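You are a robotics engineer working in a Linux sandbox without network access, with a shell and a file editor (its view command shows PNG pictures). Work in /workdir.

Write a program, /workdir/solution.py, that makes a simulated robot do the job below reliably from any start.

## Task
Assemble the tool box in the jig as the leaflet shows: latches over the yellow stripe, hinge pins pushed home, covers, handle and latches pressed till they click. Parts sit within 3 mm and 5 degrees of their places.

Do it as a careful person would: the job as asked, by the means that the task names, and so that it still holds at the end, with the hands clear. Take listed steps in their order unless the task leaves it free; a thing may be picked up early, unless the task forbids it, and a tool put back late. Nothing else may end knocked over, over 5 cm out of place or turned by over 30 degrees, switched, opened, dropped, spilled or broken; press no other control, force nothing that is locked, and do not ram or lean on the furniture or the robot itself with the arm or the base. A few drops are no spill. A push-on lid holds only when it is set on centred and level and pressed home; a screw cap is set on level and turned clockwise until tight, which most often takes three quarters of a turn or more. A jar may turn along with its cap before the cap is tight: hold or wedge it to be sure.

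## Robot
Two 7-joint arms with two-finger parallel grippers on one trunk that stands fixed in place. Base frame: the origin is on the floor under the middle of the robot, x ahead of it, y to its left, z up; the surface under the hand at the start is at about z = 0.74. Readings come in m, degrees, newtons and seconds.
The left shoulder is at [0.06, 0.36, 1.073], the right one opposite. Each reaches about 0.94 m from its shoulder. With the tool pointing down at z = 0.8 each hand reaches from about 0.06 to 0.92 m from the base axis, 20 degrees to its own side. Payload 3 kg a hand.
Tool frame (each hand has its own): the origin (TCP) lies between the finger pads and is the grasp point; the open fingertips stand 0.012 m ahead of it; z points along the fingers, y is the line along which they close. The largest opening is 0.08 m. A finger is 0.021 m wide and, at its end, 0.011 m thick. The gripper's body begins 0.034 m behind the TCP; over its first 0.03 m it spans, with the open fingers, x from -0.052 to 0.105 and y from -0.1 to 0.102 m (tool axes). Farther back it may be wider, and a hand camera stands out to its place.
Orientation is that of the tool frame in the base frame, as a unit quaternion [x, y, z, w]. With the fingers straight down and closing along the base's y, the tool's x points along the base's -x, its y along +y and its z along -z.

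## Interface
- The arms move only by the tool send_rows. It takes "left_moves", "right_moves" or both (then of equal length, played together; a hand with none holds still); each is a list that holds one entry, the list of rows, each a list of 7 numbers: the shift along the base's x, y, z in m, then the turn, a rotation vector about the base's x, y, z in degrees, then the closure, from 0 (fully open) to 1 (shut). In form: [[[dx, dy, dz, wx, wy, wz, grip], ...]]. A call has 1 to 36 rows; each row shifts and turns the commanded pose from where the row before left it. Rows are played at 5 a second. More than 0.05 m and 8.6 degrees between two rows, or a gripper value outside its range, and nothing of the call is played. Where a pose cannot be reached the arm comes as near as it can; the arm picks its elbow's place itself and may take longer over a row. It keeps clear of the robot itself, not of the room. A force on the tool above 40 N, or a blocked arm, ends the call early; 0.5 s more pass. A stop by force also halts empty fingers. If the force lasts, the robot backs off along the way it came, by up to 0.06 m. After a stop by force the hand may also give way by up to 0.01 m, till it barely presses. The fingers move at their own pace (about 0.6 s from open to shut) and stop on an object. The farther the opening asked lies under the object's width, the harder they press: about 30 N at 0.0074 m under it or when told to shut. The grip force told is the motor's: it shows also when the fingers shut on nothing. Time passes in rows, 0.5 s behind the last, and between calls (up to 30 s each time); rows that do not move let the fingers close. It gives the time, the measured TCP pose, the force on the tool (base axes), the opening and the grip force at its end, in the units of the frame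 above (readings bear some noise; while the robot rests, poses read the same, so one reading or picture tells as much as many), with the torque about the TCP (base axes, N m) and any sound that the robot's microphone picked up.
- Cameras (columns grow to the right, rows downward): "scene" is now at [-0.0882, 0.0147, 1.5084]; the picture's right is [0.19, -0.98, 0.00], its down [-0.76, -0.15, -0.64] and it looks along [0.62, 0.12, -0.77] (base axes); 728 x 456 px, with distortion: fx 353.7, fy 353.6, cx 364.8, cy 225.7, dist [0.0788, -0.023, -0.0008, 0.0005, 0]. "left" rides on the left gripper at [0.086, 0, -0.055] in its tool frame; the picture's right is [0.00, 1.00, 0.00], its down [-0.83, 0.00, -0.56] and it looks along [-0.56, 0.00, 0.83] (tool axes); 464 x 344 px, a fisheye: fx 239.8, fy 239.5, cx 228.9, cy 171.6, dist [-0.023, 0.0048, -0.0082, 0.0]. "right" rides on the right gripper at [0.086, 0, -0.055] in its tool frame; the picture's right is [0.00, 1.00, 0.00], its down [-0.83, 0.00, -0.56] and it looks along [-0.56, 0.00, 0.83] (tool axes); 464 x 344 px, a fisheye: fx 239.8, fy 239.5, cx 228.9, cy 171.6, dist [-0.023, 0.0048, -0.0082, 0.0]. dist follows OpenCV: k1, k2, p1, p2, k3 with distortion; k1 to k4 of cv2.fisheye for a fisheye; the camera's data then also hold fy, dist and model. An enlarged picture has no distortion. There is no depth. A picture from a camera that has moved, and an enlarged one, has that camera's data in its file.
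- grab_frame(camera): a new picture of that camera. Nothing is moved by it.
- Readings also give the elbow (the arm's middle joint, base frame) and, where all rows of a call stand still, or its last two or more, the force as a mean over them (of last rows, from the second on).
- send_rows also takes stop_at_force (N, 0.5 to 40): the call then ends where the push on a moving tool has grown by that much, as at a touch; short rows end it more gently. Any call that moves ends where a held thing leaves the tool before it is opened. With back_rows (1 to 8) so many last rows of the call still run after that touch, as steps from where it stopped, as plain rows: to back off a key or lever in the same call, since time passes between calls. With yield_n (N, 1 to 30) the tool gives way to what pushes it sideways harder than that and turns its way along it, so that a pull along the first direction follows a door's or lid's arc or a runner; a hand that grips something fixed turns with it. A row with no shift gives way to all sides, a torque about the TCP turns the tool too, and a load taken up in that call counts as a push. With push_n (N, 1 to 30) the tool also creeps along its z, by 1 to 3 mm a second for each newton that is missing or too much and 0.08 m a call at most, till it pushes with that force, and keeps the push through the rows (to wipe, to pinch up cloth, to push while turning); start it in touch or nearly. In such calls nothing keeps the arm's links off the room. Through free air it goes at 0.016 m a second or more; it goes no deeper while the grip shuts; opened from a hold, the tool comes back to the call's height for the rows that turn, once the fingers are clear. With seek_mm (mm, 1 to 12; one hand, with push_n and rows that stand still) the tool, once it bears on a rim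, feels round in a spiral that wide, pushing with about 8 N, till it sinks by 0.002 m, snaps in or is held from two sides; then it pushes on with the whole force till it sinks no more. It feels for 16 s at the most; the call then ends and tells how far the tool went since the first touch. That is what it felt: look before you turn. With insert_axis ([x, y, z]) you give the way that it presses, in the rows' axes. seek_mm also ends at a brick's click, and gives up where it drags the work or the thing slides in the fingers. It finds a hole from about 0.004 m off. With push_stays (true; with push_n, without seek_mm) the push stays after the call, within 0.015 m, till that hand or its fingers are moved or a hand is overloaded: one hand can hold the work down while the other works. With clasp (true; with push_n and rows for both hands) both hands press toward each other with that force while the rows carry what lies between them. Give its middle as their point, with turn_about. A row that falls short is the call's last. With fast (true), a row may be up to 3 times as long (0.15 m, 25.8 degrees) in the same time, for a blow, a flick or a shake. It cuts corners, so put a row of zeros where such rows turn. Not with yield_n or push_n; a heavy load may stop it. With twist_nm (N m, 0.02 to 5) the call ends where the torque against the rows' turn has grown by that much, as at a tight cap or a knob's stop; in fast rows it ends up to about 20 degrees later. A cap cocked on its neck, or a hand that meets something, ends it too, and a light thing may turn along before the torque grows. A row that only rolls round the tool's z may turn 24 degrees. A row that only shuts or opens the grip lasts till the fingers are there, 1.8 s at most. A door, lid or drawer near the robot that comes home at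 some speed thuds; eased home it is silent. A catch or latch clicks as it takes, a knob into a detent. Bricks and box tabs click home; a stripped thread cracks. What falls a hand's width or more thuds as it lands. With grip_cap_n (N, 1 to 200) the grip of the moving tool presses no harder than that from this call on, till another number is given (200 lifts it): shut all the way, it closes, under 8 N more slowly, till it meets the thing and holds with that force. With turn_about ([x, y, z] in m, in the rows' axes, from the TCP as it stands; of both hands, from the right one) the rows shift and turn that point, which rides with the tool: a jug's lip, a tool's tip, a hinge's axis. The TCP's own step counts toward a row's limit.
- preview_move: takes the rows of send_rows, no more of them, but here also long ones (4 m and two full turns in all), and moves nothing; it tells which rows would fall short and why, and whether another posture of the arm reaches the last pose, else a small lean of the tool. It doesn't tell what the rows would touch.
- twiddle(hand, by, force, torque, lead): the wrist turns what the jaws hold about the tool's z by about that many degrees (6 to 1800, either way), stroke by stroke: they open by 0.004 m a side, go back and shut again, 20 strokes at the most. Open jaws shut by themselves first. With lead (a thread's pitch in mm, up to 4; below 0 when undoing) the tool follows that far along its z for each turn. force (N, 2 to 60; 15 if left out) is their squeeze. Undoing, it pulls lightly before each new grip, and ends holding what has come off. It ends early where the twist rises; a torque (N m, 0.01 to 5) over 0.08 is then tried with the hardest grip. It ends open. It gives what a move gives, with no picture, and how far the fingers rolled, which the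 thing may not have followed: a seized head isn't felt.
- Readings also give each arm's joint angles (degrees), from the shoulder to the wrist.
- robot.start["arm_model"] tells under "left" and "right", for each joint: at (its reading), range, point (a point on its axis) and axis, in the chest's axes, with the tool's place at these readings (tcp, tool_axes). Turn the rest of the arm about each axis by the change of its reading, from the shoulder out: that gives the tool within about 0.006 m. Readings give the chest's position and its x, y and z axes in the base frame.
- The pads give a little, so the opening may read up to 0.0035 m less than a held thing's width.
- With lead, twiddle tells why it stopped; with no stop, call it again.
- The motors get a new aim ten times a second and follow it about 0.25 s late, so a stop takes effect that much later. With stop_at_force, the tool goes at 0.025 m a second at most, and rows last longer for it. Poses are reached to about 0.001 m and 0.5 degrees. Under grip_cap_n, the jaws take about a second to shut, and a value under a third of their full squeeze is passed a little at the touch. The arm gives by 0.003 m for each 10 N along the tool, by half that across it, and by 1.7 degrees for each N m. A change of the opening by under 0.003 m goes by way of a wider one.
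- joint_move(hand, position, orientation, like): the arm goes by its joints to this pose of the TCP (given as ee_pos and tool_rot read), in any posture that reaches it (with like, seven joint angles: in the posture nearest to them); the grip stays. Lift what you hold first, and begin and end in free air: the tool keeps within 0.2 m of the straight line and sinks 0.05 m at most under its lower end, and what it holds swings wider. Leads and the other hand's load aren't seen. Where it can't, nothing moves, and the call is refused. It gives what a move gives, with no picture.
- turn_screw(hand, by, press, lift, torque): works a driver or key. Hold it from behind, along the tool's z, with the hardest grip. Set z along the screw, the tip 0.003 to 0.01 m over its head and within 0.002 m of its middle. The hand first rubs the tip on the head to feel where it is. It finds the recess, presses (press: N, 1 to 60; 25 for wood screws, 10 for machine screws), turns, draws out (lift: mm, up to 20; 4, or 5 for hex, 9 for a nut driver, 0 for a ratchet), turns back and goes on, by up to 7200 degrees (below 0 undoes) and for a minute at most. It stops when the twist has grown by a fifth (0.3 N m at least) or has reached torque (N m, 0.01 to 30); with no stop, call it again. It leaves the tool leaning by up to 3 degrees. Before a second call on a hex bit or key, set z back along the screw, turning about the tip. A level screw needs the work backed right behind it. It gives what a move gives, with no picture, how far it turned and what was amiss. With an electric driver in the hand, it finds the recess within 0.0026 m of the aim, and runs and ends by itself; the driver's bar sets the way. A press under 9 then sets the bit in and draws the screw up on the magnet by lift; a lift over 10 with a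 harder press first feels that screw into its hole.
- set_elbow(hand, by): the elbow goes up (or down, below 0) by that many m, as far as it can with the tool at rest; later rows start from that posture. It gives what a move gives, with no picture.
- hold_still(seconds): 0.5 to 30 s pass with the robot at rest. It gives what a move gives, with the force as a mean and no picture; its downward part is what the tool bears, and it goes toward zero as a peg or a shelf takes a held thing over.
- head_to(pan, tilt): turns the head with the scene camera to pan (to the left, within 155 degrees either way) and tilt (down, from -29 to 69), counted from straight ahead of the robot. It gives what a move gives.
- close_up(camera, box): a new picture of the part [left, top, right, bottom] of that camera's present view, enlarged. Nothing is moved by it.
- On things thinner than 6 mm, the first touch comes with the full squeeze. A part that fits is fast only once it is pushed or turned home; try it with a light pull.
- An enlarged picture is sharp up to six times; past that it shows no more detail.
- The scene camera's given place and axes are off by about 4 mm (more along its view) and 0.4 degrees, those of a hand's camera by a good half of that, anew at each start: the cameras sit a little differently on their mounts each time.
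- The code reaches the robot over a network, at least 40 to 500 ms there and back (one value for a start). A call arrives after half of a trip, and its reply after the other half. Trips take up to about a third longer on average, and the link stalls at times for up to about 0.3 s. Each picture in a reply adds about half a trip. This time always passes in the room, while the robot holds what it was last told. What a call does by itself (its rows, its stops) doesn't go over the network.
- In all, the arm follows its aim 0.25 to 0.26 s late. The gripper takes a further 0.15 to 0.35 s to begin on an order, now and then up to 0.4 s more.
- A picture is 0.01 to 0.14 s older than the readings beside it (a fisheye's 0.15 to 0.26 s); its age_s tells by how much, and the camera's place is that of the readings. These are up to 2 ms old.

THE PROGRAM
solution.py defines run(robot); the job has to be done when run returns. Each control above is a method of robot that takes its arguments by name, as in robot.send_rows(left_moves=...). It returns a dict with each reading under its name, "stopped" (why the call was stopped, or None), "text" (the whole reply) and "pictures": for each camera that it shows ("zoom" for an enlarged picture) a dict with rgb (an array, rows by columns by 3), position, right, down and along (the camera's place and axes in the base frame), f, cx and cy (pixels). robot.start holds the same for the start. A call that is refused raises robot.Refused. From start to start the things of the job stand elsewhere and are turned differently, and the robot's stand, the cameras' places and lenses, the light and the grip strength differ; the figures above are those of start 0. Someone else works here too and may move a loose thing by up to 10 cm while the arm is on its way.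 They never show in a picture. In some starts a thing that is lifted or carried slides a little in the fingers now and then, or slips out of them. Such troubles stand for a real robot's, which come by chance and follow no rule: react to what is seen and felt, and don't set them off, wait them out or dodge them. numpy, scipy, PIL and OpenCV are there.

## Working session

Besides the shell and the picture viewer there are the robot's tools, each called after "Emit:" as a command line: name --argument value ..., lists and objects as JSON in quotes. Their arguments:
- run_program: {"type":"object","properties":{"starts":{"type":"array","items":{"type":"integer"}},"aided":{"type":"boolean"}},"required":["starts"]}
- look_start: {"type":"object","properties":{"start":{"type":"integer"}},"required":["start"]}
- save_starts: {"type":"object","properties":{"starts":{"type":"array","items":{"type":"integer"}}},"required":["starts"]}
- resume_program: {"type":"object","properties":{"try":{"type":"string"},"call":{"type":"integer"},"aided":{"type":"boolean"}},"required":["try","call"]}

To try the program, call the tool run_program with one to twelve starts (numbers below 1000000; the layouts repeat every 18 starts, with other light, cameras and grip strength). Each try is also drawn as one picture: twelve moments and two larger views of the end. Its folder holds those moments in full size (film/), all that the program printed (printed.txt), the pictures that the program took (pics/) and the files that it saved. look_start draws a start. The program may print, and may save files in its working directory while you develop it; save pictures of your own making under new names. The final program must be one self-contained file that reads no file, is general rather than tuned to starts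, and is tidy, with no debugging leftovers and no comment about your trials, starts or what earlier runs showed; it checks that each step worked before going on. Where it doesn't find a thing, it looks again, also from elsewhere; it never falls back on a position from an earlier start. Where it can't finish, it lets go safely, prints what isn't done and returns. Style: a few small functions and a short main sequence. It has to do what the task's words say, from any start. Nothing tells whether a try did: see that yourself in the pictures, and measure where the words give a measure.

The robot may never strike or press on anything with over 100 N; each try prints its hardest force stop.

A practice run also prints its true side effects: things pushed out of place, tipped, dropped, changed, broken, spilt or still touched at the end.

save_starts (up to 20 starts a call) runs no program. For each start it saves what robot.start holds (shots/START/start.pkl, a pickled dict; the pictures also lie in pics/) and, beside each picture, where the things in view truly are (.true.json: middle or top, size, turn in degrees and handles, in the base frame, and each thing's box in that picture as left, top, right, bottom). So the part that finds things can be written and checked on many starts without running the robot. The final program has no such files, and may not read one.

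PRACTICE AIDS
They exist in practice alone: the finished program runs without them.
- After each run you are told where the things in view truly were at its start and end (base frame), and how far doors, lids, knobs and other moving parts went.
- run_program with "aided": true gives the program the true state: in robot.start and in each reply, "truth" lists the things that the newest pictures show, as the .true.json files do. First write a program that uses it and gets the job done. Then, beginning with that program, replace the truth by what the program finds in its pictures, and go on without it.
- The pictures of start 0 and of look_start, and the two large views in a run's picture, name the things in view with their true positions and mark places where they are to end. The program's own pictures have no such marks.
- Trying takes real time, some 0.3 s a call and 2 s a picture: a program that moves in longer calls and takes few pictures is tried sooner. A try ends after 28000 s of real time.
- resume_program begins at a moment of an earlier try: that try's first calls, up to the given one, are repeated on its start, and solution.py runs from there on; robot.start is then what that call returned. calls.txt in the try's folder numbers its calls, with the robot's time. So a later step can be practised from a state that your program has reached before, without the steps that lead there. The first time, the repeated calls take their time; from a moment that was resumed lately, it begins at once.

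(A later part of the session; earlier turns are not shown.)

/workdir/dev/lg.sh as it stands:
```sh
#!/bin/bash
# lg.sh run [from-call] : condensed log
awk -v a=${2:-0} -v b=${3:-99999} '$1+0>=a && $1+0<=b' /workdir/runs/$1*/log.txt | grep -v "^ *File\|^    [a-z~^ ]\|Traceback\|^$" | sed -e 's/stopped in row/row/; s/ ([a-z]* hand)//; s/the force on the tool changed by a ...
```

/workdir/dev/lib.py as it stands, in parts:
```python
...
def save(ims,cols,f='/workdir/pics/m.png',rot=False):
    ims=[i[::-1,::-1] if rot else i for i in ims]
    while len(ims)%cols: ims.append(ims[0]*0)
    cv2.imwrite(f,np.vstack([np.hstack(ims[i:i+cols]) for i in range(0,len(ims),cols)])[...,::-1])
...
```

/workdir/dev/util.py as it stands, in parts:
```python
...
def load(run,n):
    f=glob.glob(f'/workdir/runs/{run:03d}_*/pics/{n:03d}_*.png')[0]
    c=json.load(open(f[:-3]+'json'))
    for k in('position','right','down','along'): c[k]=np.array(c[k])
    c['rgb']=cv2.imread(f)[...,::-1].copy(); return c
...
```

```bash
cd /workdir; cat src/h_plan.py
```

```text
# ---------------------------------------------------------------- choosing arms, grips and ways

Hold = namedtuple("Hold", "cost arm grip pose")
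Route = namedtuple("Route", "cost pick put meeting stopover", defaults=[None, False])
NO_ROUTE = Route(np.inf, None, None)
HAND_OVER_COST, DETOUR_COST, HOPELESS = 4.0, 9.0, 30.0


def crowding(grip, pose, others, sweep):
    """A cost for how near the open hand comes to the table and to other things, there and along the sweep."""
    hand, tool = hand_model(round(grip.width + 6 * (grip.width > 0))), pose @ grip.tool
    if lowest([(hand, tool)]) < TABLE_Z + 0.6:
        return np.inf
    gap = min(clearance(hand, shift(*k * sweep) @ tool, others, 8) for k in ((0, 0.5, 1) if sweep.any() else (0,)))
    return (8 - gap) ** 2 / 12 if gap > 0.4 else np.inf


def holds(bench, grips, poses, others=None, sweep=np.zeros(3)):
    """For each arm and grip, the cheapest hold on a part at one of these poses."""
    best, tools = {}, np.array(poses)[:, None] @ np.array([grip.tool for grip in grips])
    pairs = np.argwhere(tools[..., 2, 2] < -0.6)
    tools = tools[tuple(pairs.T)]
    costs = np.array([arm.strain(tools) for arm in bench.arms]) + (1 + tools[:, 2, 2]) * 4
    for (p, g), own in zip(pairs, costs.T):
        crowd = 0 if others is None or own.min() == np.inf else crowding(grips[g], poses[p], others, sweep)
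        for arm, cost in zip(bench.arms, own + crowd + grips[g].cost / 2):
            if cost < best.get((arm, grips[g]), (HOPELESS,))[0]:
                best[arm, grips[g]] = Hold(cost, arm, grips[g], poses[p])
    return best


def way_out(bench, part):
    """The pull that frees a part before it can be lifted."""
    stands = [(model, pose) for model, pose in bench.around() if model is PIN_BLOCK]
    stuck = part.model is PIN and clearance(PIN, part.pose, stands) < -3
    return -43 * part.pose[:3, 0] * stuck


def picks(bench, part, others):
    return holds(bench, part.kind.grips, [part.pose @ twin for twin in part.kind.twins], others, way_out(bench, part))


def puts(bench, part, place):
    """Holds with which the part can be let go at its place."""
    kind, back = part.kind, shift(*-part.kind.short * part.kind.way)
    return holds(bench, kind.grips, [place @ back @ twin for twin in kind.twins], bench.around(part))


@lru_cache(maxsize=None)
def go_together(given, taken):
    """Whether two hands can hold a part in these grips at once."""
    return given.tool[:3, 2] @ taken.tool[:3, 2] < 0.2 and clearance(
        hand_model(round(given.width + 10)), given.tool, [(hand_model(round(taken.width + 14)), taken.tool)]) > 7


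@lru_cache(maxsize=None)
def meeting_place(bench, giver, given, taken):
    """The cost and the part's pose for passing it from hand to hand, over the table in front of the jig."""
    jig = bench.named["jig"].pose
    across = Rotation.align_vectors([-giver.side * Y], [given.tool[:3, 2] - taken.tool[:3, 2]])[0].as_rotvec(degrees=True)
    level = turn(*across) @ shift(*-given.tool[:3, 3])
    rolled = [turn(x=tilt) @ turn(y=roll) @ level for tilt in (-15, 0, 15) for roll in range(0, 360, 15)]
    rolled = [pose for pose in rolled if max((pose @ grip.tool)[2, 2] for grip in (given, taken)) < 0.05]
    spots = np.array([shift(jig[0, 3] - 175, y, TABLE_Z + z) @ turn(z=yaw)
                      for y, z, yaw in product((-60, 0, 60), (190, 250), range(-60, 61, 20))])
    poses = (spots[:, None] @ np.array(rolled)).reshape(-1, 4, 4)
    costs = giver.strain(poses @ given.tool) + bench.other(giver).strain(poses @ taken.tool) + (poses[:, 2, 3] - TABLE_Z - 190) / 50
    tall = [(FINISHED_BOX, jig)] + [(model, pose) for model, pose in bench.around() if model is LEAFLET]
    for k in np.argsort(costs)[:200]:
        hands = [(hand_model(80), poses[k] @ grip.tool @ shift(z=back)) for grip in (given, taken) for back in (0, -130)]
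        if lowest(hands) > TABLE_Z + 80 and all(clearance(*hand, tall, 30) >= 30 for hand in hands):
            return costs[k], poses[k]
    return np.inf, None


def direct_route(starts, ends):
    return cheapest([Route(pick.cost + ends[key].cost, pick, ends[key]) for key, pick in starts.items() if key in ends], NO_ROUTE)


def best_route(bench, starts, ends):
    """The cheapest way from one of these starts to one of these ends: straight, or through the other hand."""
    best = direct_route(starts, ends)
    passes = [(pick.cost + put.cost + HAND_OVER_COST, pick, put) for pick, put in product(starts.values(), ends.values())
              if pick.arm is not put.arm]
    for cost, pick, put in sorted(passes, key=lambda option: option[0]):
        if cost < best.cost - 1 and go_together(pick.grip, put.grip):
            strain, meeting = meeting_place(bench, pick.arm, pick.grip, put.grip)
            best = cheapest([best, Route(cost + strain, pick, put, meeting)])
    return best


def footprint(model, pose, corner, cell):
    return cv2.convexHull(np.int32(np.rint((place_of(pose, model.corners)[:, :2] - corner) / cell)))


def free_spots(bench, part, rest, cell=5):
    """Costs and poses for laying the part down within the spread of the other things, away from the box."""
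    jig, (low, high) = bench.named["jig"].pose, bench.extent + [[-15], [15]]
    free = np.zeros(np.int32((high - low) / cell)[::-1], np.uint8)
    free[1:-1, 1:-1] = 1
    for model, pose in bench.around(part) + [(FINISHED_BOX, jig @ shift(30 * s, 30 * t)) for s, t in CORNERS]:
        cv2.fillConvexPoly(free, footprint(model, inv(jig) @ pose, low, cell), 0)
    room = cell * cv2.distanceTransform(free, cv2.DIST_L2, 5)
    spots, reach = [], int(part.model.radius / cell) + 1
    for pose in resting(part.model, [rest], height=TABLE_Z - jig[2, 3])[::3]:
        pose = shift(*-place_of(pose, part.model.middle)[:2]) @ pose
        shape = cv2.fillConvexPoly(np.zeros((2 * reach + 1,) * 2, np.uint8), footprint(part.model, pose, -reach * cell, cell), 1)
        spare = cv2.erode(room, shape)
        costs = np.where(spare > 14, (45 - spare).clip(0) / 8, np.inf) + np.abs(low[0] + cell * np.arange(spare.shape[1])) / 400
        for _ in range(10):
            cost, _, at, _ = cv2.minMaxLoc(costs)
            if cost < 99:
                spots.append((cost, jig @ shift(*low + cell * np.array(at)) @ pose))
                cv2.circle(costs, at, 70 // cell, 99, -1)
    return spots


def stopover(bench, part, starts, ends, rests, most=np.inf):
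    """The cheapest route that lays the part down on a free spot, from where it can go on to one of the ends."""
    def by(cost, pose, others):
        there = holds(bench, part.kind.grips, [pose @ twin for twin in part.kind.twins], others)
        first = direct_route(starts, there)
        onward = min(most, best_route(bench, there, ends).cost) if first.cost < np.inf else 0
        return first._replace(cost=DETOUR_COST + cost + first.cost + onward, stopover=True)
    rough = [(by(*spot, None).cost, spot) for rest in rests if starts for spot in free_spots(bench, part, rest)]
    others, best = bench.around(part) + [(FINISHED_BOX, bench.named["jig"].pose)], NO_ROUTE
    for cost, spot in sorted(rough, key=lambda pair: pair[0])[:30]:
        if cost + 1 < best.cost:
            best = cheapest([best, by(*spot, others)])
    return best


def plan(bench, parts, place):
    """The part that is best brought to the place, and its route."""
    ends = puts(bench, parts[0], place)
    starts = {part: picks(bench, part, bench.around(part)) for part in parts}
    routes = [(best_route(bench, starts[part], ends), part) for part in parts]
    if min(route.cost for route, _ in routes) > DETOUR_COST + 6:
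        routes += [(stopover(bench, part, starts[part], ends, part.kind.rests), part) for part in parts]
    return min(routes, key=lambda pair: pair[0].cost + np.linalg.norm(pair[1].middle - place[:3, 3]) / 300)


def plan_aside(bench, part):
    """A route that takes the part out of the way, if it may be to where it is handy later."""
    kind, starts = part.kind, picks(bench, part, bench.around(part))
    _, parent, slot = [step for step in STEPS if step[0] == kind.name][bench.of_kind(kind).index(part)]
    place = bench.named["jig"].pose @ (LID_SEAT if parent == "lid" else UPRIGHT) @ slot
    ends = holds(bench, kind.grips, [place @ twin for twin in kind.twins])
    route = stopover(bench, part, starts, ends, kind.rests, DETOUR_COST)
    return route if route.pick else stopover(bench, part, starts, ends, [part.pose], DETOUR_COST), part


def plan_release(bench, arm):
    """A hold with which the arm can lay its load on a free spot, if need be on whatever side is lowest."""
    part = arm.load
    starts = {(arm, arm.gripped): Hold(0, arm, arm.gripped, None)}
    route = stopover(bench, part, starts, {}, part.kind.rests, 0)
    return (route if route.pick else stopover(bench, part, starts, {}, [DOWN @ arm.hold], 0)).put


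def in_the_way(bench, parts):
    """A loose part that keeps the hands from one of these parts."""
    for part, other in product(parts, bench.loose()):
        near = np.linalg.norm(other.middle - part.middle) < 150 + other.model.radius
        if other is not part and near and other.times_moved < 3 and len(picks(bench, part, bench.around(part, other))) > len(picks(bench, part, bench.around(part))):
            if picks(bench, other, bench.around(other)):
                return other
    return None


def plan_drag(bench, part):
    """A hold with which shut fingers bear on the part, and a move that draws it into the open without tipping it."""
    others, corners, model = bench.around(part), part.corners, part.model
    top = corners[corners[:, 2] > corners[:, 2].max() - 1.5].mean(0)
    longest, tight, options = part.pose[:3, np.argmax(model.half)], clearance(model, part.pose, others, 1) - 0.5, []
    for yaw, far in product(range(0, 360, 30), (35, 70)) if tight > -6 else ():
        way = turn(z=yaw)[:3, :3] @ unit(longest * (1, 1, 0))
        steady = (np.abs(way @ part.pose[:3, :3]) / model.half).max() * (top[2] - TABLE_Z) < 1.4
        poses = [shift(*k * far * way) @ part.pose for k in np.linspace(0.2, 1, 5)]
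        if steady and bench.within_spread(top + far * way) and all(clearance(model, pose, others, 1) > tight for pose in poses):
            options.append((-len(picks(bench, Thing(model, poses[-1], part.kind), others)), far * way))
    for _, move in sorted(options, key=lambda option: option[0]):
        hold = cheapest(holds(bench, DRAGS, [shift(*top) @ turn(z=yaw) for yaw in range(0, 360, 30)], others, move).values())
        if hold:
            return hold, move
    return None


def shut_in(bench, model):
    """The loose parts that this model, standing in the jig, would cover or put out of reach."""
    def cost(part, others):
        return cheapest(picks(bench, part, others).values(), NO_ROUTE).cost
    box = [(model, bench.named["jig"].pose)]
    stands = [(thing.model, thing.pose) for thing in bench.things if thing.kind is None]
    gaps = {part: clearance(part.model, part.pose, box, 130) for part in bench.loose() if part.model not in (BODY, LID, DIVIDER, PIN)}
    return [part for part, gap in gaps.items()
            if gap < 6 or (gap < 130 and part.times_moved < 3 and cost(part, stands + box) > cost(part, stands) + 9)]
```

```bash
cd /workdir; cat src/i_work.py src/j_main.py; cat dev/x_trace.py
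```

```text
# ---------------------------------------------------------------- taking, passing and fitting parts

# How far from its place a part may seem to be when it is home.
SEATED = 2.5
# Where a part is tried, across its way, when it does not go in.
TRIALS = ((0, 0), (0, 0), (1.1, 0), (-1.1, 0), (0, 1.1), (0, -1.1), (2.2, 0), (-2.2, 0), (0, 2.2), (0, -2.2))


def inspect(bench, arm, part):
    """Fits a loose part, and the parts right beside it, in a picture from the hand above it."""
    def fit_within(thing, far):
        frame = upright_frame(thing.model, thing.pose)
        return fit(thing.model, thing.pose, [view], (far, far, 0.3, 0.2, 0.2, far + 1), bench.around(thing), frame)

    under = arm.tool[:3, 3] + upward(arm.tool) * (part.middle[2] - arm.tool[2, 3]) / upward(arm.tool)[2]
    view = arm.look(np.vstack([part.corners, under + 40 * np.array([X, -X, Y, -Y])]))
    beside = [other for other in bench.loose()
              if other is not part and clearance(other.model, other.pose, [(part.model, part.pose)], 35) < 35]
    for thing in (*beside, part):
        found = fit_within(thing, 3)
        if thing is part and found.outline < SEEN + 0.15:
            found = max(found, fit_within(part, 9), key=lambda each: each.outline + each.inner - 0.2 * (each is not found))
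        if found.outline > SEEN:
            thing.pose = found.pose
    if found.outline <= SEEN:
        raise Trouble("the %s is not where it was" % part.kind.name)


def upward(tool):
    """The steepest way up along which the fingers slide off what lies between them."""
    return unit(Z - tool[:3, 1] * tool[2, 1])


def over(part, tool, room):
    """The tool drawn back until its fingertips stand that far above the part."""
    rise = max(TABLE_Z + 47, part.corners[:, 2].max()) + room - place_of(tool, 12 * Z)[2]
    return shift(*upward(tool) * rise / upward(tool)[2]) @ tool


def opening_for(hold, others):
    """The opening that leaves the fingers most room, toward the part and toward its neighbours."""
    def room(spare):
        return min(spare / 2, clearance(hand_model(round(hold.grip.width + spare)), hold.pose @ hold.grip.tool, others) + 1)
    return min(80, hold.grip.width + max((12, 9, 6), key=room))


def close_on(arm, part, grip):
    """Shuts the fingers, which centres the part between them."""
    error = six_of(inv(arm.tool) @ part.pose @ grip.tool) * (1, 0, 1, 0, 1, 0)
    arm.grip(0)
    if arm.opening < 1 or abs(arm.opening + 0.5 - grip.width) > 3:
        arm.grip(grip.width + 10)
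        raise Trouble("the fingers did not close on the %s" % part.kind.name)
    arm.load, arm.gripped, arm.hold = part, grip, nudge(error) @ inv(grip.tool)


def pick(bench, part, hold):
    """Takes the part that lies under the hand, and lifts it."""
    arm, tool, pull = hold.arm, hold.pose @ hold.grip.tool, way_out(bench, part)
    arm.asked = opening_for(hold, bench.around(part))
    arm.settle(over(part, tool, 8), 1.5)
    arm.go(tool, step=5, stop_at_force=6)
    if (arm.tool - tool)[:3, 3] @ upward(tool) > 3:
        raise Trouble("the fingers met something beside the %s" % part.kind.name)
    part.pose = hold.pose
    close_on(arm, part, hold.grip)
    freed = shift(*pull) @ arm.aim
    if not arm.go(freed, shift(z=10) @ freed, step=6):
        let_go(arm)
        raise Trouble("the %s did not come up" % part.kind.name)


def check_load(bench, arm, *also, doubtful=False):
    """Fits the part between the fingers, where it may have slid or swung; the view also shows these points."""
    part = arm.load
    view = arm.look(np.vstack([place_of(arm.tool @ arm.hold, part.model.corners), *also]))
    found = fit(part.model, arm.tool @ arm.hold, [view], (1.5, 0.4, 1.5, 1.5, 2, 0.7), bench.around(), arm.tool)
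    for swing in (0, 15, -15, 30, -30) if doubtful or found.outline < SEEN + 0.15 else ():
        wide = fit(part.model, arm.tool @ turn(y=swing) @ arm.hold, [view], (5, 0.4, 5, 2, 7, 1), bench.around(), arm.tool)
        found = max(found, wide, key=lambda each: each.outline + each.inner - 0.1 * (each is wide))
    if found.outline < SEEN:
        raise Trouble("the %s is not between the fingers as it was" % part.kind.name)
    arm.hold = inv(arm.tool) @ found.pose
    return view


def let_go(arm, away=None, spare=7):
    """Opens the fingers a little and draws the hand away."""
    part, arm.load = arm.load, None
    part.pose = arm.tool @ arm.hold
    arm.grip(arm.gripped.width + spare)
    arm.go(shift(*15 * (upward(arm.tool) if away is None else away)) @ arm.aim, step=6)


def set_down(bench, hold):
    """Lays the part in the hand on the table."""
    arm, part = hold.arm, hold.arm.load
    travel(bench, arm, raised(arm, hold.pose @ inv(arm.hold), TABLE_Z + 30))
    with suppress(Trouble):
        check_load(bench, arm)
    arm.go(shift(z=-2) @ hold.pose @ inv(arm.hold), step=4, stop_at_force=4)
    let_go(arm)
    part.pose = hold.pose


def hand_over(bench, route):
    """Passes the part to the other hand."""
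    giver, taker, grip, part = route.pick.arm, route.put.arm, route.put.grip, route.pick.arm.load
    travel(bench, giver, route.meeting @ inv(giver.hold))
    check_load(bench, giver)
    part.pose, taker.asked = giver.tool @ giver.hold, min(80, grip.width + 12)
    travel(bench, taker, part.pose @ grip.tool @ shift(z=-130))
    try:
        taker.go(part.pose @ grip.tool @ shift(z=-40), step=25, rest=2)
        giver.grip(0)
        check_load(bench, giver)
        part.pose = giver.tool @ giver.hold
        found = fit(part.model, part.pose, [taker.look(part.corners)], (1, 1, 1, 0.7, 0.7, 0.7), [(hand_as_seen(round(giver.opening)), giver.tool)])
        part.pose = found.pose if found.outline > SEEN else part.pose
        taker.settle(part.pose @ grip.tool @ shift(z=-25))
        if not taker.go(part.pose @ grip.tool, step=5, stop_at_force=5):
            raise Trouble("the hands met in passing the %s" % part.kind.name)
        close_on(taker, part, grip)
        let_go(giver, -giver.tool[:3, 2], 11)
    finally:
        empty = giver if taker.load else taker
        empty.go(empty.aim @ shift(z=-110), step=20)
    park(bench, giver)


def refit_parent(bench, arm, parent, view):
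    """Moves the estimate of the body or the lid some way toward what the view shows; the jig leaves it little play."""
    found = fit(parent.model, parent.pose, [view], (0.5, 0.5, 0.1, 0.05, 0.05, 0.2), bench.around(parent) + shapes(arm, arm.tool)[1:])
    if parent.kind and found.outline > SEEN:
        parent.pose = parent.pose @ nudge(0.3 * six_of(inv(parent.pose) @ found.pose))


def insert(bench, hold, parent, slot):
    """Lines the part in the hand up with its place and slides it in."""
    arm, part, kind = hold.arm, hold.arm.load, hold.arm.load.kind
    twin = nearest_twin(kind, parent.pose @ slot, hold.pose)

    def tool_at(before, trial=(0, 0)):
        aside = trial[0] * np.cross(kind.way, Y) + trial[1] * Y
        return parent.pose @ slot @ shift(*aside - before * kind.way) @ twin @ inv(arm.hold)

    travel(bench, arm, shift(z=25 if kind.way[2] == 0 else 0) @ tool_at(kind.lead + 12))
    for count, trial in enumerate(TRIALS):
        arm.go(tool_at(kind.lead + 8), step=8, rest=2, stop_at_force=10)
        view = check_load(bench, arm, place_of(parent.pose @ slot, part.model.corners), doubtful=count > 0)
        refit_parent(bench, arm, parent, view)
        arm.settle(tool_at(kind.lead + 3, trial))
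        arm.go(tool_at(kind.short or -3, trial), step=4, stop_at_force=10)
        if arm.clicked or has_entered(kind, arm.tool @ arm.hold, parent.pose @ slot, 3.5):
            let_go(arm)
            return
    arm.go(tool_at(kind.lead + 8), step=8)
    raise Trouble("the %s does not go in" % kind.name)


def nearest_twin(kind, place, pose):
    return min(kind.twins, key=lambda twin: apart(place @ twin, pose)[1])


def sits(kind, pose, place, short):
    """Whether a part at this pose is in line with its place, and no more than so far short of it."""
    off = pose @ inv(nearest_twin(kind, place, pose))
    move = place_of(inv(place) @ off, kind.model.middle) - kind.model.middle
    left, slack = move @ -kind.way, min(short, 5)
    return -6 < left < short and np.linalg.norm(move + left * kind.way) < slack + 0.5 and apart(off, place)[1] < 2 * slack


def has_entered(kind, pose, place, short=SEATED):
    """Whether a part at this pose is in its place, or so far in that it can be pushed home."""
    return sits(kind, pose, place, (kind.lead + kind.short) / 2 if kind.pushes else short)


def push_home(bench, part, place, force):
    """Presses the part in with shut fingers."""
    kind, back = part.kind, -place[:3, :3] @ part.kind.way
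    options = holds(bench, kind.pushes, [place @ twin for twin in kind.twins], bench.around(part)).values()
    if not options:
        raise Trouble("the fingers cannot get at the %s" % kind.name)
    hold = min(options, key=lambda hold: hold.cost + sum(apart(hold.arm.tool, hold.pose @ hold.grip.tool)) / 20)
    arm, tool, twin = hold.arm, hold.pose @ hold.grip.tool, nearest_twin(kind, place, part.pose)
    before = shift(*((part.pose - place @ twin)[:3, 3] @ back + 6) * back) @ tool
    park(bench, bench.other(arm))
    arm.go(shift(z=max(0, 12 + before[2, 3] - arm.aim[2, 3])) @ arm.aim)
    arm.asked = 0
    travel(bench, arm, shift(z=12) @ before)
    arm.grip(0)
    arm.settle(before)
    arm.go(shift(*-0.6 * force * back) @ tool, step=3, stop_at_force=force)
    part.pose = shift(*max(0, (arm.tool - tool)[:3, 3] @ back) * back) @ place @ twin
    arm.go(shift(*(6 + max(0, (tool - arm.aim)[:3, 3] @ back)) * back) @ arm.aim, step=6)


def verify(bench, part, place):
    """Looks whether the part sits in its place, if need be from several sides."""
    def fit_to(views):
        return fit(part.model, part.pose, views, (1.5, 1.5, 1.5, 1, 1, 1), bench.around(part))

    arm = min(bench.arms, key=lambda arm: np.linalg.norm(arm.tool[:3, 3] - part.middle))
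    arm.go(shift(z=45) @ arm.aim, rest=2)
    found, clicked = fit_to([arm.look(part.corners)]), any(arm.clicked for arm in bench.arms)
    if not clicked and (found.outline < SEEN or not sits(part.kind, found.pose, place, SEATED)):
        found = fit_to(study(bench, part.middle, part.model.radius + 25, 190 + part.model.radius / 2))
        if found.outline < SEEN or not sits(part.kind, found.pose, place, SEATED):
            raise Trouble("the %s does not sit in its place" % part.kind.name)
    seat = place @ nearest_twin(part.kind, place, part.pose)
    part.pose = seat @ nudge(six_of(inv(seat) @ found.pose) * (0.3, 0.3, 0, 0, 0, 0.3) * (found.outline > SEEN))


def finish(bench, part, place):
    """Presses a part home that has entered its place, till it clicks if it should, and checks it."""
    kind, bench.handled = part.kind, part
    for force in ((25, 35) if kind.clicks else (20,)) if kind.pushes else ():
        if not any(arm.clicked for arm in bench.arms):
            push_home(bench, part, place, force)
    if kind.clicks and not any(arm.clicked for arm in bench.arms):
        raise Trouble("the %s has not clicked" % kind.name)
    verify(bench, part, place)
    part.loose, bench.handled, bench.named[kind.name] = False, None, part
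    for arm in bench.arms:
        arm.clicked = False


def take(bench, choose):
    """Plans, looks at the chosen part from close by, plans anew if it lies otherwise, and takes it."""
    seen = None
    for _ in range(4):
        route, part = choose()
        if route.cost == np.inf:
            return route
        arm, tool, bench.handled = route.pick.arm, route.pick.pose @ route.pick.grip.tool, part
        if seen is part and max(apart(arm.tool, over(part, tool, 25))) < 15:
            break
        park(bench, bench.other(arm))
        arm.asked = opening_for(route.pick, bench.around(part))
        travel(bench, arm, over(part, tool, 25))
        inspect(bench, arm, part)
        seen = part
    pick(bench, part, route.pick)
    return route


def drag(bench, part, hold, move):
    """Bears lightly on the part with shut fingers, draws it over the table and finds it anew."""
    arm, tool, bench.handled = hold.arm, hold.pose @ hold.grip.tool, part
    park(bench, bench.other(arm))
    arm.asked = 0
    travel(bench, arm, shift(z=15) @ tool)
    if not arm.go(shift(z=-5) @ tool, step=3, stop_at_force=3):
        arm.go(arm.aim, rest=5, push_n=8)
        arm.go(shift(*move) @ arm.aim, step=4, push_n=8)
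    arm.aim = arm.tool
    arm.go(shift(z=30) @ arm.aim)
    part.pose, part.lost = shift(*0.8 * move) @ part.pose, True
    search(bench, part, head_views(bench))


def make_room(bench, parts):
    """For parts that the fingers cannot get at: takes a neighbour away, or draws one of them into the open."""
    other = in_the_way(bench, parts)
    if other:
        other.times_moved += 1
        return set_aside(bench, other)
    for part in parts:
        way = plan_drag(bench, part)
        if way:
            return drag(bench, part, *way)
    bench.handled = parts[0]
    raise Trouble("the %s cannot be gripped" % parts[0].kind.name)


def set_aside(bench, part):
    route = take(bench, lambda: plan_aside(bench, part))
    if route.cost == np.inf:
        make_room(bench, [part])
    else:
        set_down(bench, route.put)


def bring(bench, parts, parent, slot):
    """Takes one of these parts a stage on: into its place, or to where it can be gripped better."""
    route = take(bench, lambda: plan(bench, parts, parent.pose @ slot))
    if route.cost == np.inf:
        make_room(bench, parts)
    elif route.stopover:
        set_down(bench, route.put)
    else:
        if route.meeting is not None:
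            hand_over(bench, route)
        insert(bench, route.put, parent, slot)


def assemble(bench, name, parent, slot):
    """Does one step of the leaflet."""
    kind, parent, box = KINDS[name], bench.named[parent], [(FINISHED_BOX, bench.named["jig"].pose)]
    for _ in range(12):
        place = bench.place = parent.pose @ slot
        parts = [part for part in bench.loose() if part.kind is kind]
        if not parts:
            raise Trouble("the %s is not to be seen" % name)
        for part in parts:
            if has_entered(kind, part.pose, place):
                return finish(bench, part, place)
        blocking = shut_in(bench, BODY if name == "body" else FINISHED_BOX) if name in ("body", "lid") else ()
        if blocking:
            blocking[0].times_moved += 1
            set_aside(bench, blocking[0])
        else:
            bring(bench, [part for part in parts if clearance(part.model, part.pose, box) < 2] or parts, parent, slot)
    raise Trouble("the %s could not be brought to its place" % name)


# ---------------------------------------------------------------- the job

TRIES = 9


def prepare(bench):
    """Finds the jig and all parts; those that lie on or against a stand are looked at from close by."""
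    views = head_views(bench)
    for pan, tilt in ((0, 45), (25, 45), (-25, 45)):
        if find_jig(views[0]) is None:
            bench.robot.head_to(pan=pan, tilt=tilt)
            bench.head = bench.robot.grab_frame(camera="scene")["pictures"]["scene"]
            views = head_views(bench)
    find_station(bench, views)
    first_survey(bench, views)
    refit_stands(bench)
    stands = [(thing.model, thing.pose) for thing in bench.things if thing.kind is None]
    for part in bench.loose():
        part.lost = part.model is LATCH and clearance(LATCH, part.pose, stands, 30) < 25
        if part.lost:
            search(bench, part, views)
    new_survey(bench, views)


def empty_hands(bench):
    """Draws the empty hands away, and lays down what the others hold."""
    for arm in sorted(bench.arms, key=lambda arm: arm.load is not None):
        if arm.load:
            hold = plan_release(bench, arm)
            if hold is None:
                raise Trouble("there is no room for the %s" % arm.load.kind.name)
            set_down(bench, hold)
        arm.go(shift(*20 * upward(arm.tool)) @ arm.aim, step=8)
        park(bench, arm)


def persist(bench, step):
    """Does a step; after any trouble it frees the hands, finds the parts anew and tries again."""
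    for attempt in range(TRIES):
        try:
            if attempt:
                empty_hands(bench)
                if bench.handled:
                    bench.handled.lost, bench.handled = True, None
                new_survey(bench, head_views(bench))
            return assemble(bench, *step)
        except Trouble:
            if attempt == TRIES - 1:
                raise
            for arm in bench.arms:
                arm.misses.append(arm.aim)
            meeting_place.cache_clear()


def run(robot):
    bench, steps = Bench(robot), list(STEPS)
    try:
        prepare(bench)
        while steps:
            persist(bench, steps[0])
            steps.pop(0)
    except Trouble as trouble:
        print("Stopped because %s. Not done: %s." % (trouble, ", ".join(step[0] for step in steps)))
    with suppress(Trouble):
        empty_hands(bench)


# ---- development tracing (not part of the final program)
import time, pickle, traceback, os
np.set_printoptions(precision=1, suppress=True, linewidth=220)
DEV = {'calls': 0, 't': 0.0, 'pic': 0, 'bench': None, 't0': time.time(), 'robot': None}
NAMES = {id(v): k for k, v in list(globals().items()) if isinstance(v, Model)}
NAMES.update({id(v): k for k, v in CUPS.items()})
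def log(*a):
    with open('log.txt', 'a') as f: print('%3d %6.1f' % (DEV['calls'], DEV['t']), *a, file=f)
def spin_and_lean(tool):
    axis = np.cross((0, 0, -1), tool[:3, 2])
    lean = unit(axis)[:2] * np.degrees(np.arctan2(np.linalg.norm(axis), -tool[2, 2]))
    return yaw_of(turn(*-lean) @ tool @ DOWN), lean
def _short(x):
    if isinstance(x, Thing): return '%s@%s' % (NAMES[id(x.model)], x.middle.round())
    if isinstance(x, (Arm, Kind)): return x.name
    if isinstance(x, Hold):
        t = x.pose @ x.grip.tool; s, l = spin_and_lean(t)
        return 'Hold(%s c%.1f w%.0f at %s spin %d lean %s post %s)' % (x.arm.name, x.cost, x.grip.width, t[:3, 3].round(), s, l.round(), np.int32(x.arm.posture(t)[0]))
    if isinstance(x, Route): return 'Route(%s meet %s)' % (_short(x.put), None if x.meeting is None else six_of(x.meeting).round())
    if isinstance(x, np.ndarray) and x.shape == (4, 4): return str(six_of(x).round())
    if isinstance(x, (Bench, list)) or callable(x): return ''
    return str(x)
class Spy:
    def __init__(s, robot): s.r, s.start, s.Refused = robot, robot.start, robot.Refused
    def __getattr__(s, name):
        def call(**k):
            try: r = getattr(s.r, name)(**k)
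            except s.Refused as e:
                log('   REFUSED', name, str(e)[:200], np.int32(k.get('like', []))); raise
            DEV['calls'] += 1; DEV['t'] = r.get('t', DEV['t'])
            DEV['reply'] = r
            if name in ('send_rows', 'joint_move'):
                h = k.get('hand') or ('left' if 'left_moves' in k else 'right')
                with open('all.txt', 'a') as f: print(DEV['calls'], DEV['t'], h[0], len(k.get(h + '_moves', [[]])[0]), k.get('stop_at_force', ''), np.array(r[h + '_ee_pos']) * 1000, r[h + '_force'], round(r[h + '_width'] * 1000, 1), np.int32(r[h + '_joint angles']), 'STOP' * bool(r['stopped']), file=f)
                if name == 'joint_move' and np.abs(np.array(k['like']) - r[h + '_joint angles']).max() > 8: log('   unlike', h, np.int32(k['like']), np.int32(r[h + '_joint angles']))
                odd = [l for l in r['text'].split('\n') if not l.startswith(('t:', 'left_', 'right_', 'chest', 'head', 'stops so far', 'stopped', 'left joints', 'right joints'))]
                if r['stopped'] or odd or DEV.get('all'):
                    log('   !', h, (r['stopped'] or '').replace('the force on the tool changed by as much as was asked', 'TOUCH').split(';')[0][:120], odd, 'at', np.array(r[h + '_ee_pos']) * 1000, 'F', r[h + '_force'], 'w', round(r[h + '_width'] * 1000, 1))
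            return r
        return call
def _wrap(name):
    inner = globals()[name]
    def f(*a, **k):
        log(name, *[_short(x) for x in a]); return inner(*a, **k)
    globals()[name] = f
for _n in DEV.get('wrap', 'drag pick set_down hand_over insert push_home set_aside in_the_way search study'.split()): _wrap(_n)
_fit = fit
def fit(model, pose, views, spread, others=(), frame=None):
    r = _fit(model, pose, views, spread, others, frame)
    if views[0].tool is not None and not DEV.get('quiet'):
        fr = pose @ shift(*model.middle) if frame is None else frame
        log('   fit', NAMES[id(model)], 'pic', getattr(views[0], 'n', '?'), 'd', six_of(inv(fr) @ r.pose @ inv(pose) @ fr), 'q %.2f %.2f' % r[1:], 'mid', place_of(r.pose, model.middle), 'yaw %.1f' % yaw_of(r.pose))
        if hasattr(views[0], 'n'):
            with open('fits.pkl', 'ab') as f:
                pickle.dump((views[0].n, NAMES[id(model)], pose, spread, [(NAMES.get(id(m), 'hand'), p) for m, p in others], frame, r.pose, views[0].pose, views[0].tool, views[0].opening, views[0].f), f)
    return r
_look = Arm.look
def look(self, points):
    v = _look(self, points); v.n = DEV['pic'] = DEV['calls']
    return v
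Arm.look = look
_settle = Arm.settle
def settle(self, goal, within=1.0):
    e0, n = six_of(inv(self.tool) @ goal), DEV['calls']; _settle(self, goal, within)
    with open('settle.txt', 'a') as f: print(n, self.name, DEV['calls'] - n, e0, six_of(inv(self.tool) @ goal).round(2).tolist(), file=f)
Arm.settle = settle
_close_on = close_on
def close_on(arm, part, grip):
    try: _close_on(arm, part, grip)
    finally: log('   closed', round(arm.opening, 1), 'of', grip.width, 'F', arm.force)
_let_go = let_go
def let_go(arm, *a):
    p = arm.tool @ arm.hold
    log('   let go', six_of(inv(DEV['bench'].named['jig'].pose) @ p), 'F', arm.force); _let_go(arm, *a)
_verify = verify
def verify(bench, part, place):
    _verify(bench, part, place); log('   off', (six_of(inv(place @ nearest_twin(part.kind, place, part.pose)) @ part.pose) / 0.3)[[0, 1, 5]])
_calibrate = calibrate
def calibrate(bench):
    old = [a.mount for a in bench.arms]; _calibrate(bench)
    log('calibrated', [(six_of(inv(m) @ a.mount).round(2).tolist(), round(a.zoom, 4)) for m, a in zip(old, bench.arms)], six_of(bench.named['jig'].pose).round(2).tolist())
_examine = examine
def examine(kind, views, known, point, expected):
    with open('examine.pkl', 'ab') as f:
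        pickle.dump((kind.name, [(v.n, v.pose, v.tool, v.opening, v.f) for v in views], [(NAMES[id(m)], p) for m, p in known], point, expected), f)
    DEV['quiet'], t = True, time.time(); r = _examine(kind, views, known, point, expected); DEV['quiet'] = False
    log('   examined', kind.name, [v.n for v in views], point, None if r is None else (place_of(r, kind.model.middle), r[2, :3].round(2).tolist(), round(yaw_of(r))), 'real %d' % (time.time() - t))
    return r
def _init(s, text):
    Exception.__init__(s, text); log('TROUBLE', text); print(DEV['calls'], text)
Trouble.__init__ = _init
def dump(bench, tag):
    state = dict(things=[(NAMES[id(t.model)], t.pose, t.kind and t.kind.name, t.loose) for t in bench.things], lost=[t.lost for t in bench.things],
                 named={k: bench.things.index(t) for k, t in bench.named.items()}, fix=bench.head_fix, extent=bench.extent,
                 arms=[(a.mount, a.zoom, a.asked, a.aim) for a in bench.arms], calls=DEV['calls'], start={**bench.robot.start, 'text': '', 'pictures': {k: {**v, 'rgb': np.shape(v['rgb'])} for k, v in bench.robot.start['pictures'].items()}}, tools=[a.tool for a in bench.arms])
    with open('states.pkl', 'ab') as f: pickle.dump((tag, state), f)
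_assemble = assemble
def assemble(bench, name, parent, slot):
    log('=== assemble', name, slot[:3, 3], 'real %d' % (time.time() - DEV['t0'])); dump(bench, name)
    _assemble(bench, name, parent, slot)
_prepare = prepare
def prepare(bench):
    DEV['bench'] = bench; _prepare(bench); dump(bench, 'prepared')
def restore(robot, state):
    start = dict(state['start']); start['pictures'] = {k: {**v, 'rgb': np.zeros(v['rgb'], 'u1')} for k, v in start['pictures'].items()}
    now = {k: v for k, v in robot.start.items() if k != 'pictures'}
    robot.start = start; b = Bench(robot)
    for nm, p, k, loose in state['things']: b.add(CUPS[nm] if nm in CUPS else globals()[nm], p, KINDS.get(k)).loose = loose
    b.named = {k: b.things[i] for k, i in state['named'].items()}; b.head_fix, b.extent = state['fix'], state['extent']
    for a, (m, z, asked, aim) in zip(b.arms, state['arms']):
        a.mount, a.zoom, a.asked, a.aim = m, z, asked, aim
        if 'left_ee_pos' in now: a.reply = now
    for t, l in zip(b.things, state.get('lost', [])): t.lost = l
    DEV['calls'] = state['calls']; DEV['bench'] = b
    return b
_run = run
def run(robot):
    try: _run(Spy(robot))
    except Exception as e:
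        log(traceback.format_exc()[-900:]); print('EXC', DEV['calls'], repr(e))
    log('END real %d' % (time.time() - DEV['t0']))
```

```bash
cd /workdir; ls runs | grep ^023; W=230 bash dev/lg.sh 023_start14 0 400 | head -120
```

```text
023_start1
023_start10
023_start11
023_start12
023_start14
023_start15
023_start16
023_start17
023_start2
023_start21
023_start27
023_start8
 14 17.5 fit JIG pic 14 d [-2.6 -5.8 1.2 0 0.2 0.3] q 0.91 0.82 mid [714.8 -49.2 762.2] yaw -89.9
 18 22.9 fit JIG pic 18 d [-1.2 -6.3 1.5 -0.2 0 0.2] q 0.93 0.82 mid [714.3 -50.5 762.5] yaw -90.0
 22 27.1 fit JIG pic 22 d [-1.5 -6.7 0.6 0.1 -0 0.4] q 0.88 0.86 mid [713.8 -50.3 761.6] yaw -89.8
 26 32.4 fit JIG pic 26 d [-1.1 -5.8 1.3 -0 -0.2 0.2] q 0.94 0.84 mid [714.7 -50.6 762.3] yaw -90.0
 34 46.1 fit JIG pic 34 d [-1.3 -7.9 3.6 -0 -0.2 0.2] q 0.94 0.83 mid [712.6 -50.4 764.6] yaw -90.1
 38 51.5 fit JIG pic 38 d [0.5 -6.4 2.7 0.3 0.1 0.1] q 0.96 0.81 mid [714.2 -52.2 763.7] yaw -90.1
 42 57.1 fit JIG pic 42 d [0.6 -6.6 3.8 0.1 -0.2 0.2] q 0.93 0.85 mid [713.9 -52.3 764.8] yaw -90.0
 46 62.6 fit JIG pic 46 d [-0.4 -3.1 3.7 0.2 0.1 0.2] q 0.95 0.84 mid [717.4 -51.3 764.7] yaw -90.0
 49 68.5 calibrated [([1.08, -0.58, -0.32, -0.13, -0.05, 0.05], np.float64(1.0044)), ([0.01, 0.16, 3.87, -0.02, 0.19, 0.12], np.float64(0.9998))] [715.14, -50.03, 752.71, 0.03, 0.02, -90.0]
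 49 68.5 study [519 -63.1 760.5] 150 300
 61 108.7 fit PIN_BLOCK pic 53 d [-0.2 -1.4 0.1 0 0 0.5] q 0.90 0.82 mid [530 9.9 758.6] yaw -89.5
 61 108.7 fit RAIL pic 53 d [-0.5 -1.3 0.1 0 -0 -0.1] q 0.71 0.80 mid [505.3 -135.3 762.6] yaw -90.1
 61 108.7 search LATCH@[824 -167 747] 
 61 108.7 study [828 -153.4 760] 148.30471250798547 300
 76 131.5 study [817.7 -163 762.4] 61.609425015970956 208.30471250798547
 88 148.2 examined latch [80, 84, 88] [817.7 -163 762.4] (array([807.7, -165.1, 759.7]), [-0.03, 1.0, 0.02], 103) real 59
 88 148.2 search LATCH@[830 -80 747] 
 88 148.2 study [821.3 -83.2 760] 148.30471250798547 300
100 178.6 study [817.2 -83.6 763.6] 61.609425015970956 208.30471250798547
112 196.8 examined latch [104, 108, 112] [817.2 -83.6 763.6] (array([823.9, -82.1, 755.2]), [-0.15, 0.97, -0.16], 45) real 15
112 196.8 === assemble body [0 0 0] real 404
112 196.8 set_aside LATCH@[808 -165 760]
116 220.1 fit LATCH pic 116 d [0.6 0 0 -0 -0 -1.1] q 0.83 0.50 mid [824.4 -82.1 755.2] yaw 44.1
116 220.1 fit LATCH pic 116 d [0.3 0.1 -0.4 -0 0.1 -0.4] q 0.83 0.69 mid [808 -165 759.3] yaw 102.3
120 228.9 fit LATCH pic 120 d [0 0 0 0 0 -0] q 0.00 0.00 mid [824.4 -82.1 755.2] yaw 44.1
120 228.9 fit LATCH pic 120 d [0.1 -0.6 -0.3 0 -0 0.8] q 0.91 0.91 mid [808.2 -165.5 759] yaw 103.2
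120 228.9 pick LATCH@[808 -166 759] Hold(right c15.7 w13 at [815 -167 772] spin -76 lean [14 2] post [11 67 0 55 17 57 78])
123 236.9 closed 11.0 of 12.7 F [1.2 0.1 0.1]
124 238.2 set_down Hold(right c5.1 w13 at [643 -287 759] spin 60 lean [-14 8] post [9 40 0 107 -17 43 -36])
125 239.3 ! right row 2: the force on the tool passed its limit at 50 N (the readings are from after the stop) [] at [814.8 -166.8 772.3] F [9.1, 0.9, -5.8] w 11.0
125 239.3 TROUBLE the right hand did not get where it was going
126 240.6 set_down Hold(right c5.1 w13 at [643 -287 759] spin 60 lean [-14 8] post [9 40 0 107 -17 43 -36])
127 244.0 ! right row 2: the force on the tool passed its limit at 43 N (the readings are from after the stop) [] at [814.6 -166.9 772.3] F [7.6, 2.2, -3.1] w 11.0
127 244.0 TROUBLE the right hand did not get where it was going
131 248.6 set_down Hold(right c5.1 w13 at [643 -287 759] spin 60 lean [-14 8] post [9 40 0 107 -17 43 -36])
132 252.0 ! right row 2: the force on the tool passed its limit at 42 N (the readings are from after the stop) [] at [814.2 -167 772.3] F [7.5, 2.2, -4.3] w 11.0
132 252.0 TROUBLE the right hand did not get where it was going
133 253.3 set_down Hold(right c5.1 w13 at [643 -287 759] spin 60 lean [-14 8] post [9 40 0 107 -17 43 -36])
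134 256.8 ! right row 2: the force on the tool passed its limit at 40 N (the readings are from after the stop) [] at [813.8 -166.9 772.2] F [8.2, 0.7, -2.2] w 11.0
134 256.8 TROUBLE the right hand did not get where it was going
138 261.3 set_down Hold(right c5.1 w13 at [643 -287 759] spin 60 lean [-14 8] post [9 40 0 107 -17 43 -36])
139 265.0 ! right row 2: the force on the tool passed its limit at 43 N (the readings are from after the stop) [] at [813.7 -167.3 772.3] F [8.1, 1.3, -3.2] w 11.0
139 265.0 TROUBLE the right hand did not get where it was going
140 266.4 set_down Hold(right c5.1 w13 at [643 -287 759] spin 60 lean [-14 8] post [9 40 0 107 -17 43 -36])
141 269.9 ! right row 2: the force on the tool passed its limit at 40 N (the readings are from after the stop) [] at [813.6 -167.3 772.3] F [7.4, 1.6, -2.0] w 11.0
141 269.9 TROUBLE the right hand did not get where it was going
145 274.5 set_down Hold(right c5.1 w13 at [643 -287 759] spin 60 lean [-14 8] post [9 40 0 107 -17 43 -36])
146 278.2 ! right row 2: the force on the tool passed its limit at 42 N (the readings are from after the stop) [] at [813.2 -167.4 772.3] F [7.7, 0.3, -3.3] w 11.0
146 278.2 TROUBLE the right hand did not get where it was going
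147 279.6 set_down Hold(right c5.1 w13 at [643 -287 759] spin 60 lean [-14 8] post [9 40 0 107 -17 43 -36])
148 283.1 ! right row 2: the force on the tool passed its limit at 42 N (the readings are from after the stop) [] at [812.9 -167.2 772.2] F [5.7, 2.3, -1.6] w 11.0
148 283.1 TROUBLE the right hand did not get where it was going
152 287.7 set_down Hold(right c5.1 w13 at [643 -287 759] spin 60 lean [-14 8] post [9 40 0 107 -17 43 -36])
153 291.4 ! right row 2: the force on the tool passed its limit at 55 N (the readings are from after the stop) [] at [812.4 -167.3 772.3] F [7.7, 1.4, -4.6] w 11.0
153 291.4 TROUBLE the right hand did not get where it was going
154 292.7 set_down Hold(right c5.1 w13 at [643 -287 759] spin 60 lean [-14 8] post [9 40 0 107 -17 43 -36])
155 296.2 ! right row 2: the force on the tool passed its limit at 40 N (the readings are from after the stop) [] at [812.4 -167.3 772.4] F [5.0, 1.1, 0.6] w 11.0
155 296.2 TROUBLE the right hand did not get where it was going
155 296.2 END real 581
```

```bash
cd /workdir; sed -n '/^11[6-9] /,/^13[0-3] /p' runs/023_start14/all.txt | head -20; ls runs/023_start14 runs/023_start14/pics | head -70; cat dev/v.py
```

```text
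117 224.8 r 1  [ 806.9 -164.   864.1] [-0.3, -0.6, -0.4] 19.0 [15 47  0 81 -2 38  4] 
118 227.6 r 0  [ 813.7 -166.7  863.6] [0.3, 0.2, 0.1] 19.0 [11 57  0 61 17 62 81] 
119 228.9 r 3  [ 813.9 -166.7  824. ] [0.7, -0.3, -0.9] 19.0 [11 60  0 60 17 59 80] 
121 233.5 r 4  [ 814.7 -166.6  806.9] [-0.4, 0.5, 0.4] 19.0 [11 63  0 58 17 59 79] 
122 235.6 r 7 6 [ 814.7 -166.8  772.1] [0.6, -0.5, 0.4] 19.0 [11 67  0 55 17 57 78] 
123 236.9 r 1  [ 815.  -166.7  772.1] [1.2, 0.1, 0.1] 11.0 [11 67  0 55 17 57 78] 
124 238.2 r 3  [ 814.9 -166.8  772.2] [10.1, 3.5, -14.4] 11.0 [11 67  0 56 17 56 78] 
125 239.3 r 2  [ 814.8 -166.8  772.3] [9.1, 0.9, -5.8] 11.0 [11 67  0 56 17 57 78] STOP
126 240.6 l 3  [ 380.5  540.  1150.6] [0.5, 0.6, -0.6] 79.9 [-28 -34   0 140   0  74  -9] 
127 244.0 r 3  [ 814.6 -166.9  772.3] [7.6, 2.2, -3.1] 11.0 [11 67  0 56 17 57 78] STOP
128 245.3 l 3  [ 380.6  540.1 1170.6] [-0.4, 1.2, 0.3] 79.9 [-28 -35   0 137   0  77  -9] 
129 246.2 l 1  [ 380.9  540.1 1170.5] [-0.3, 0.2, -0.3] 79.9 [-28 -34   0 137   0  77  -9] 
130 247.3 l 0  [ 379.8  540.3 1129.9] [0.5, -0.9, -0.7] 79.9 [-29 -34   0 143   0  71  -9] 
runs/023_start14:
all.txt
calls.txt
examine.pkl
film
film.png
fits.pkl
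log.txt
pics
printed.txt
settle.txt
solution.py
states.pkl

runs/023_start14/pics:
000_left.json
000_left.png
000_right.json
000_right.png
000_scene.json
000_scene.png
008_zoom.json
008_zoom.png
009_zoom.json
009_zoom.png
010_zoom.json
010_zoom.png
011_zoom.json
011_zoom.png
016_zoom.json
016_zoom.png
021_zoom.json
021_zoom.png
026_zoom.json
026_zoom.png
031_zoom.json
031_zoom.png
041_zoom.json
041_zoom.png
046_zoom.json
046_zoom.png
051_zoom.json
051_zoom.png
056_zoom.json
056_zoom.png
065_zoom.json
065_zoom.png
070_zoom.json
070_zoom.png
075_zoom.json
075_zoom.png
084_zoom.json
084_zoom.png
088_zoom.json
088_zoom.png
093_zoom.json
093_zoom.png
098_zoom.json
098_zoom.png
102_zoom.json
102_zoom.png
107_zoom.json
107_zoom.png
112_zoom.json
112_zoom.png
117_zoom.json
117_zoom.png
121_zoom.json
121_zoom.png
126_zoom.json
import sys
A=sys.argv; sys.argv=A[:1]
exec(open('/workdir/dev/fits.py').read().split("if __name__")[0])
ims=[]
for a in A[2:]:
    run,n=a.split(':')[:2]; recs,pics,_=load_fits(run); im=cv2.imread(pics[int(n)])[...,::-1].copy()
    if len(a.split(':'))>2:
        for r in {r[1]:r for r in recs if r[0]==int(n)}.values():
            v,m,prior,sp,oth,fr,res=case(r,pics); im=draw(v,[(m,res)],oth,im)
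    ims.append(im)
save(ims,int(A[1]),rot=True)
```

```bash
cd /workdir; python dev/v.py 3 023_start14:104:d 023_start14:108 023_start14:112 023_start14:116:d 023_start14:120:d 023_start14:84; ls runs/023_start14/film
```

```text
00_0s.png
01_19s.png
02_31s.png
03_50s.png
04_69s.png
05_107s.png
06_122s.png
07_145s.png
08_186s.png
09_234s.png
10_260s.png
11_296s.png
```

View /workdir/pics/m.png

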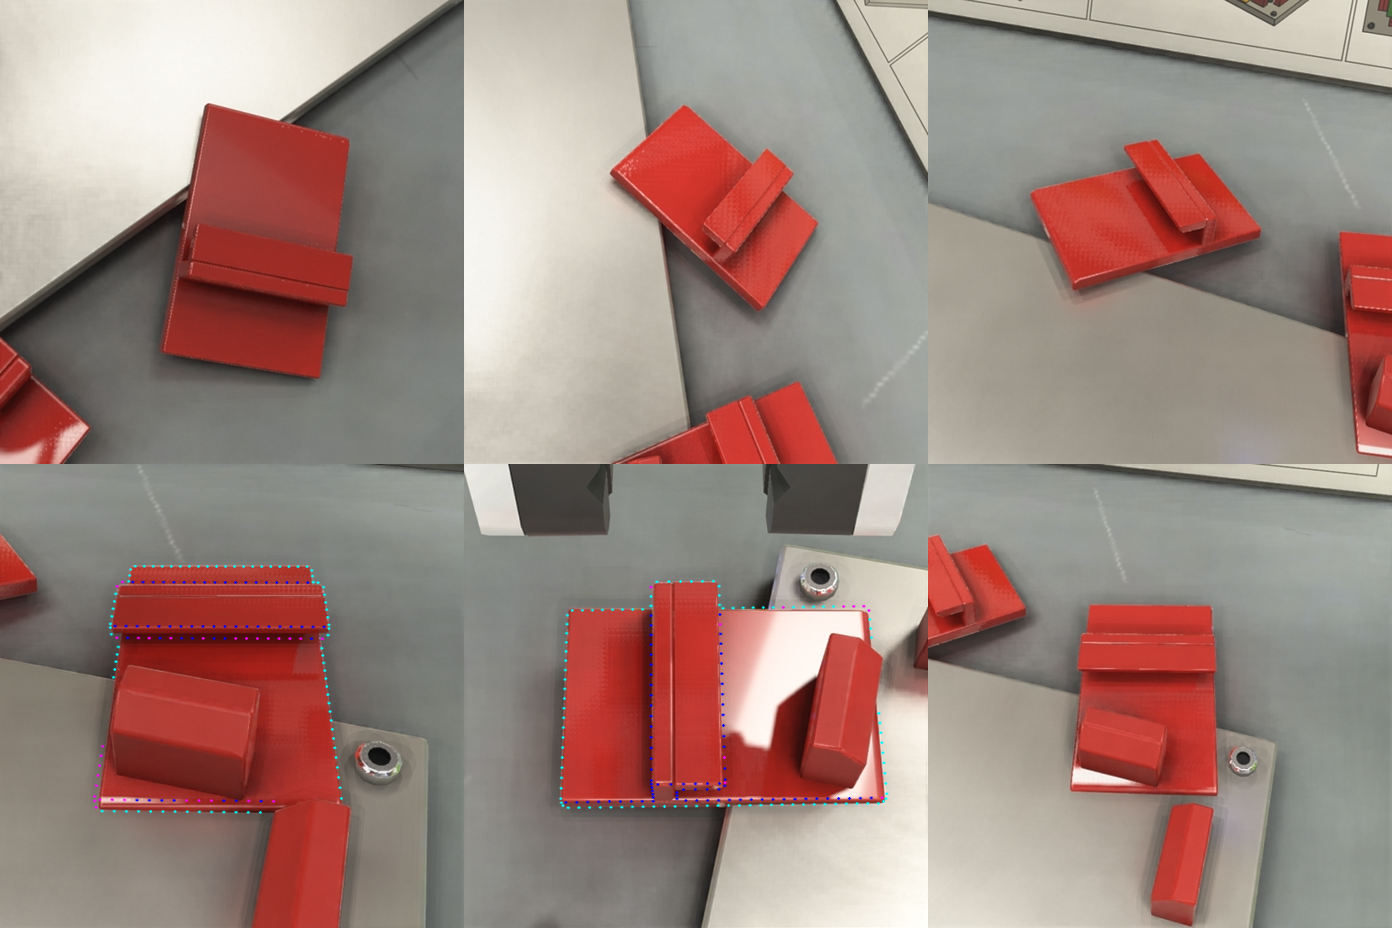

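```bash
cd /workdir; python - <<'E'
import json,glob
for n in range(18):
    f=glob.glob(f'shots/{n}/pics/*scene*.true.json')[0]
    t=json.load(open(f))
    items=t if isinstance(t,list) else t.get('things',t)
    out=[]
    for it in items:
        nm=it.get('name','')
        if 'latch' in nm or 'jig' in nm: out.append((nm,[round(v*1000) for v in (it.get('middle') or it.get('top'))], it.get('turn'), it.get('size')))
    print(n,out)
E
```

```text
  File "<stdin>", line 9, in <module>
TypeError: 'NoneType' object is not iterable
```

```bash
cd /workdir; python - <<'E'
from PIL import Image
im=Image.open('runs/023_start14/pics/010_zoom.png'); print(im.size)
im.save('pics/m.png')
E
```

```text
(728, 453)
```

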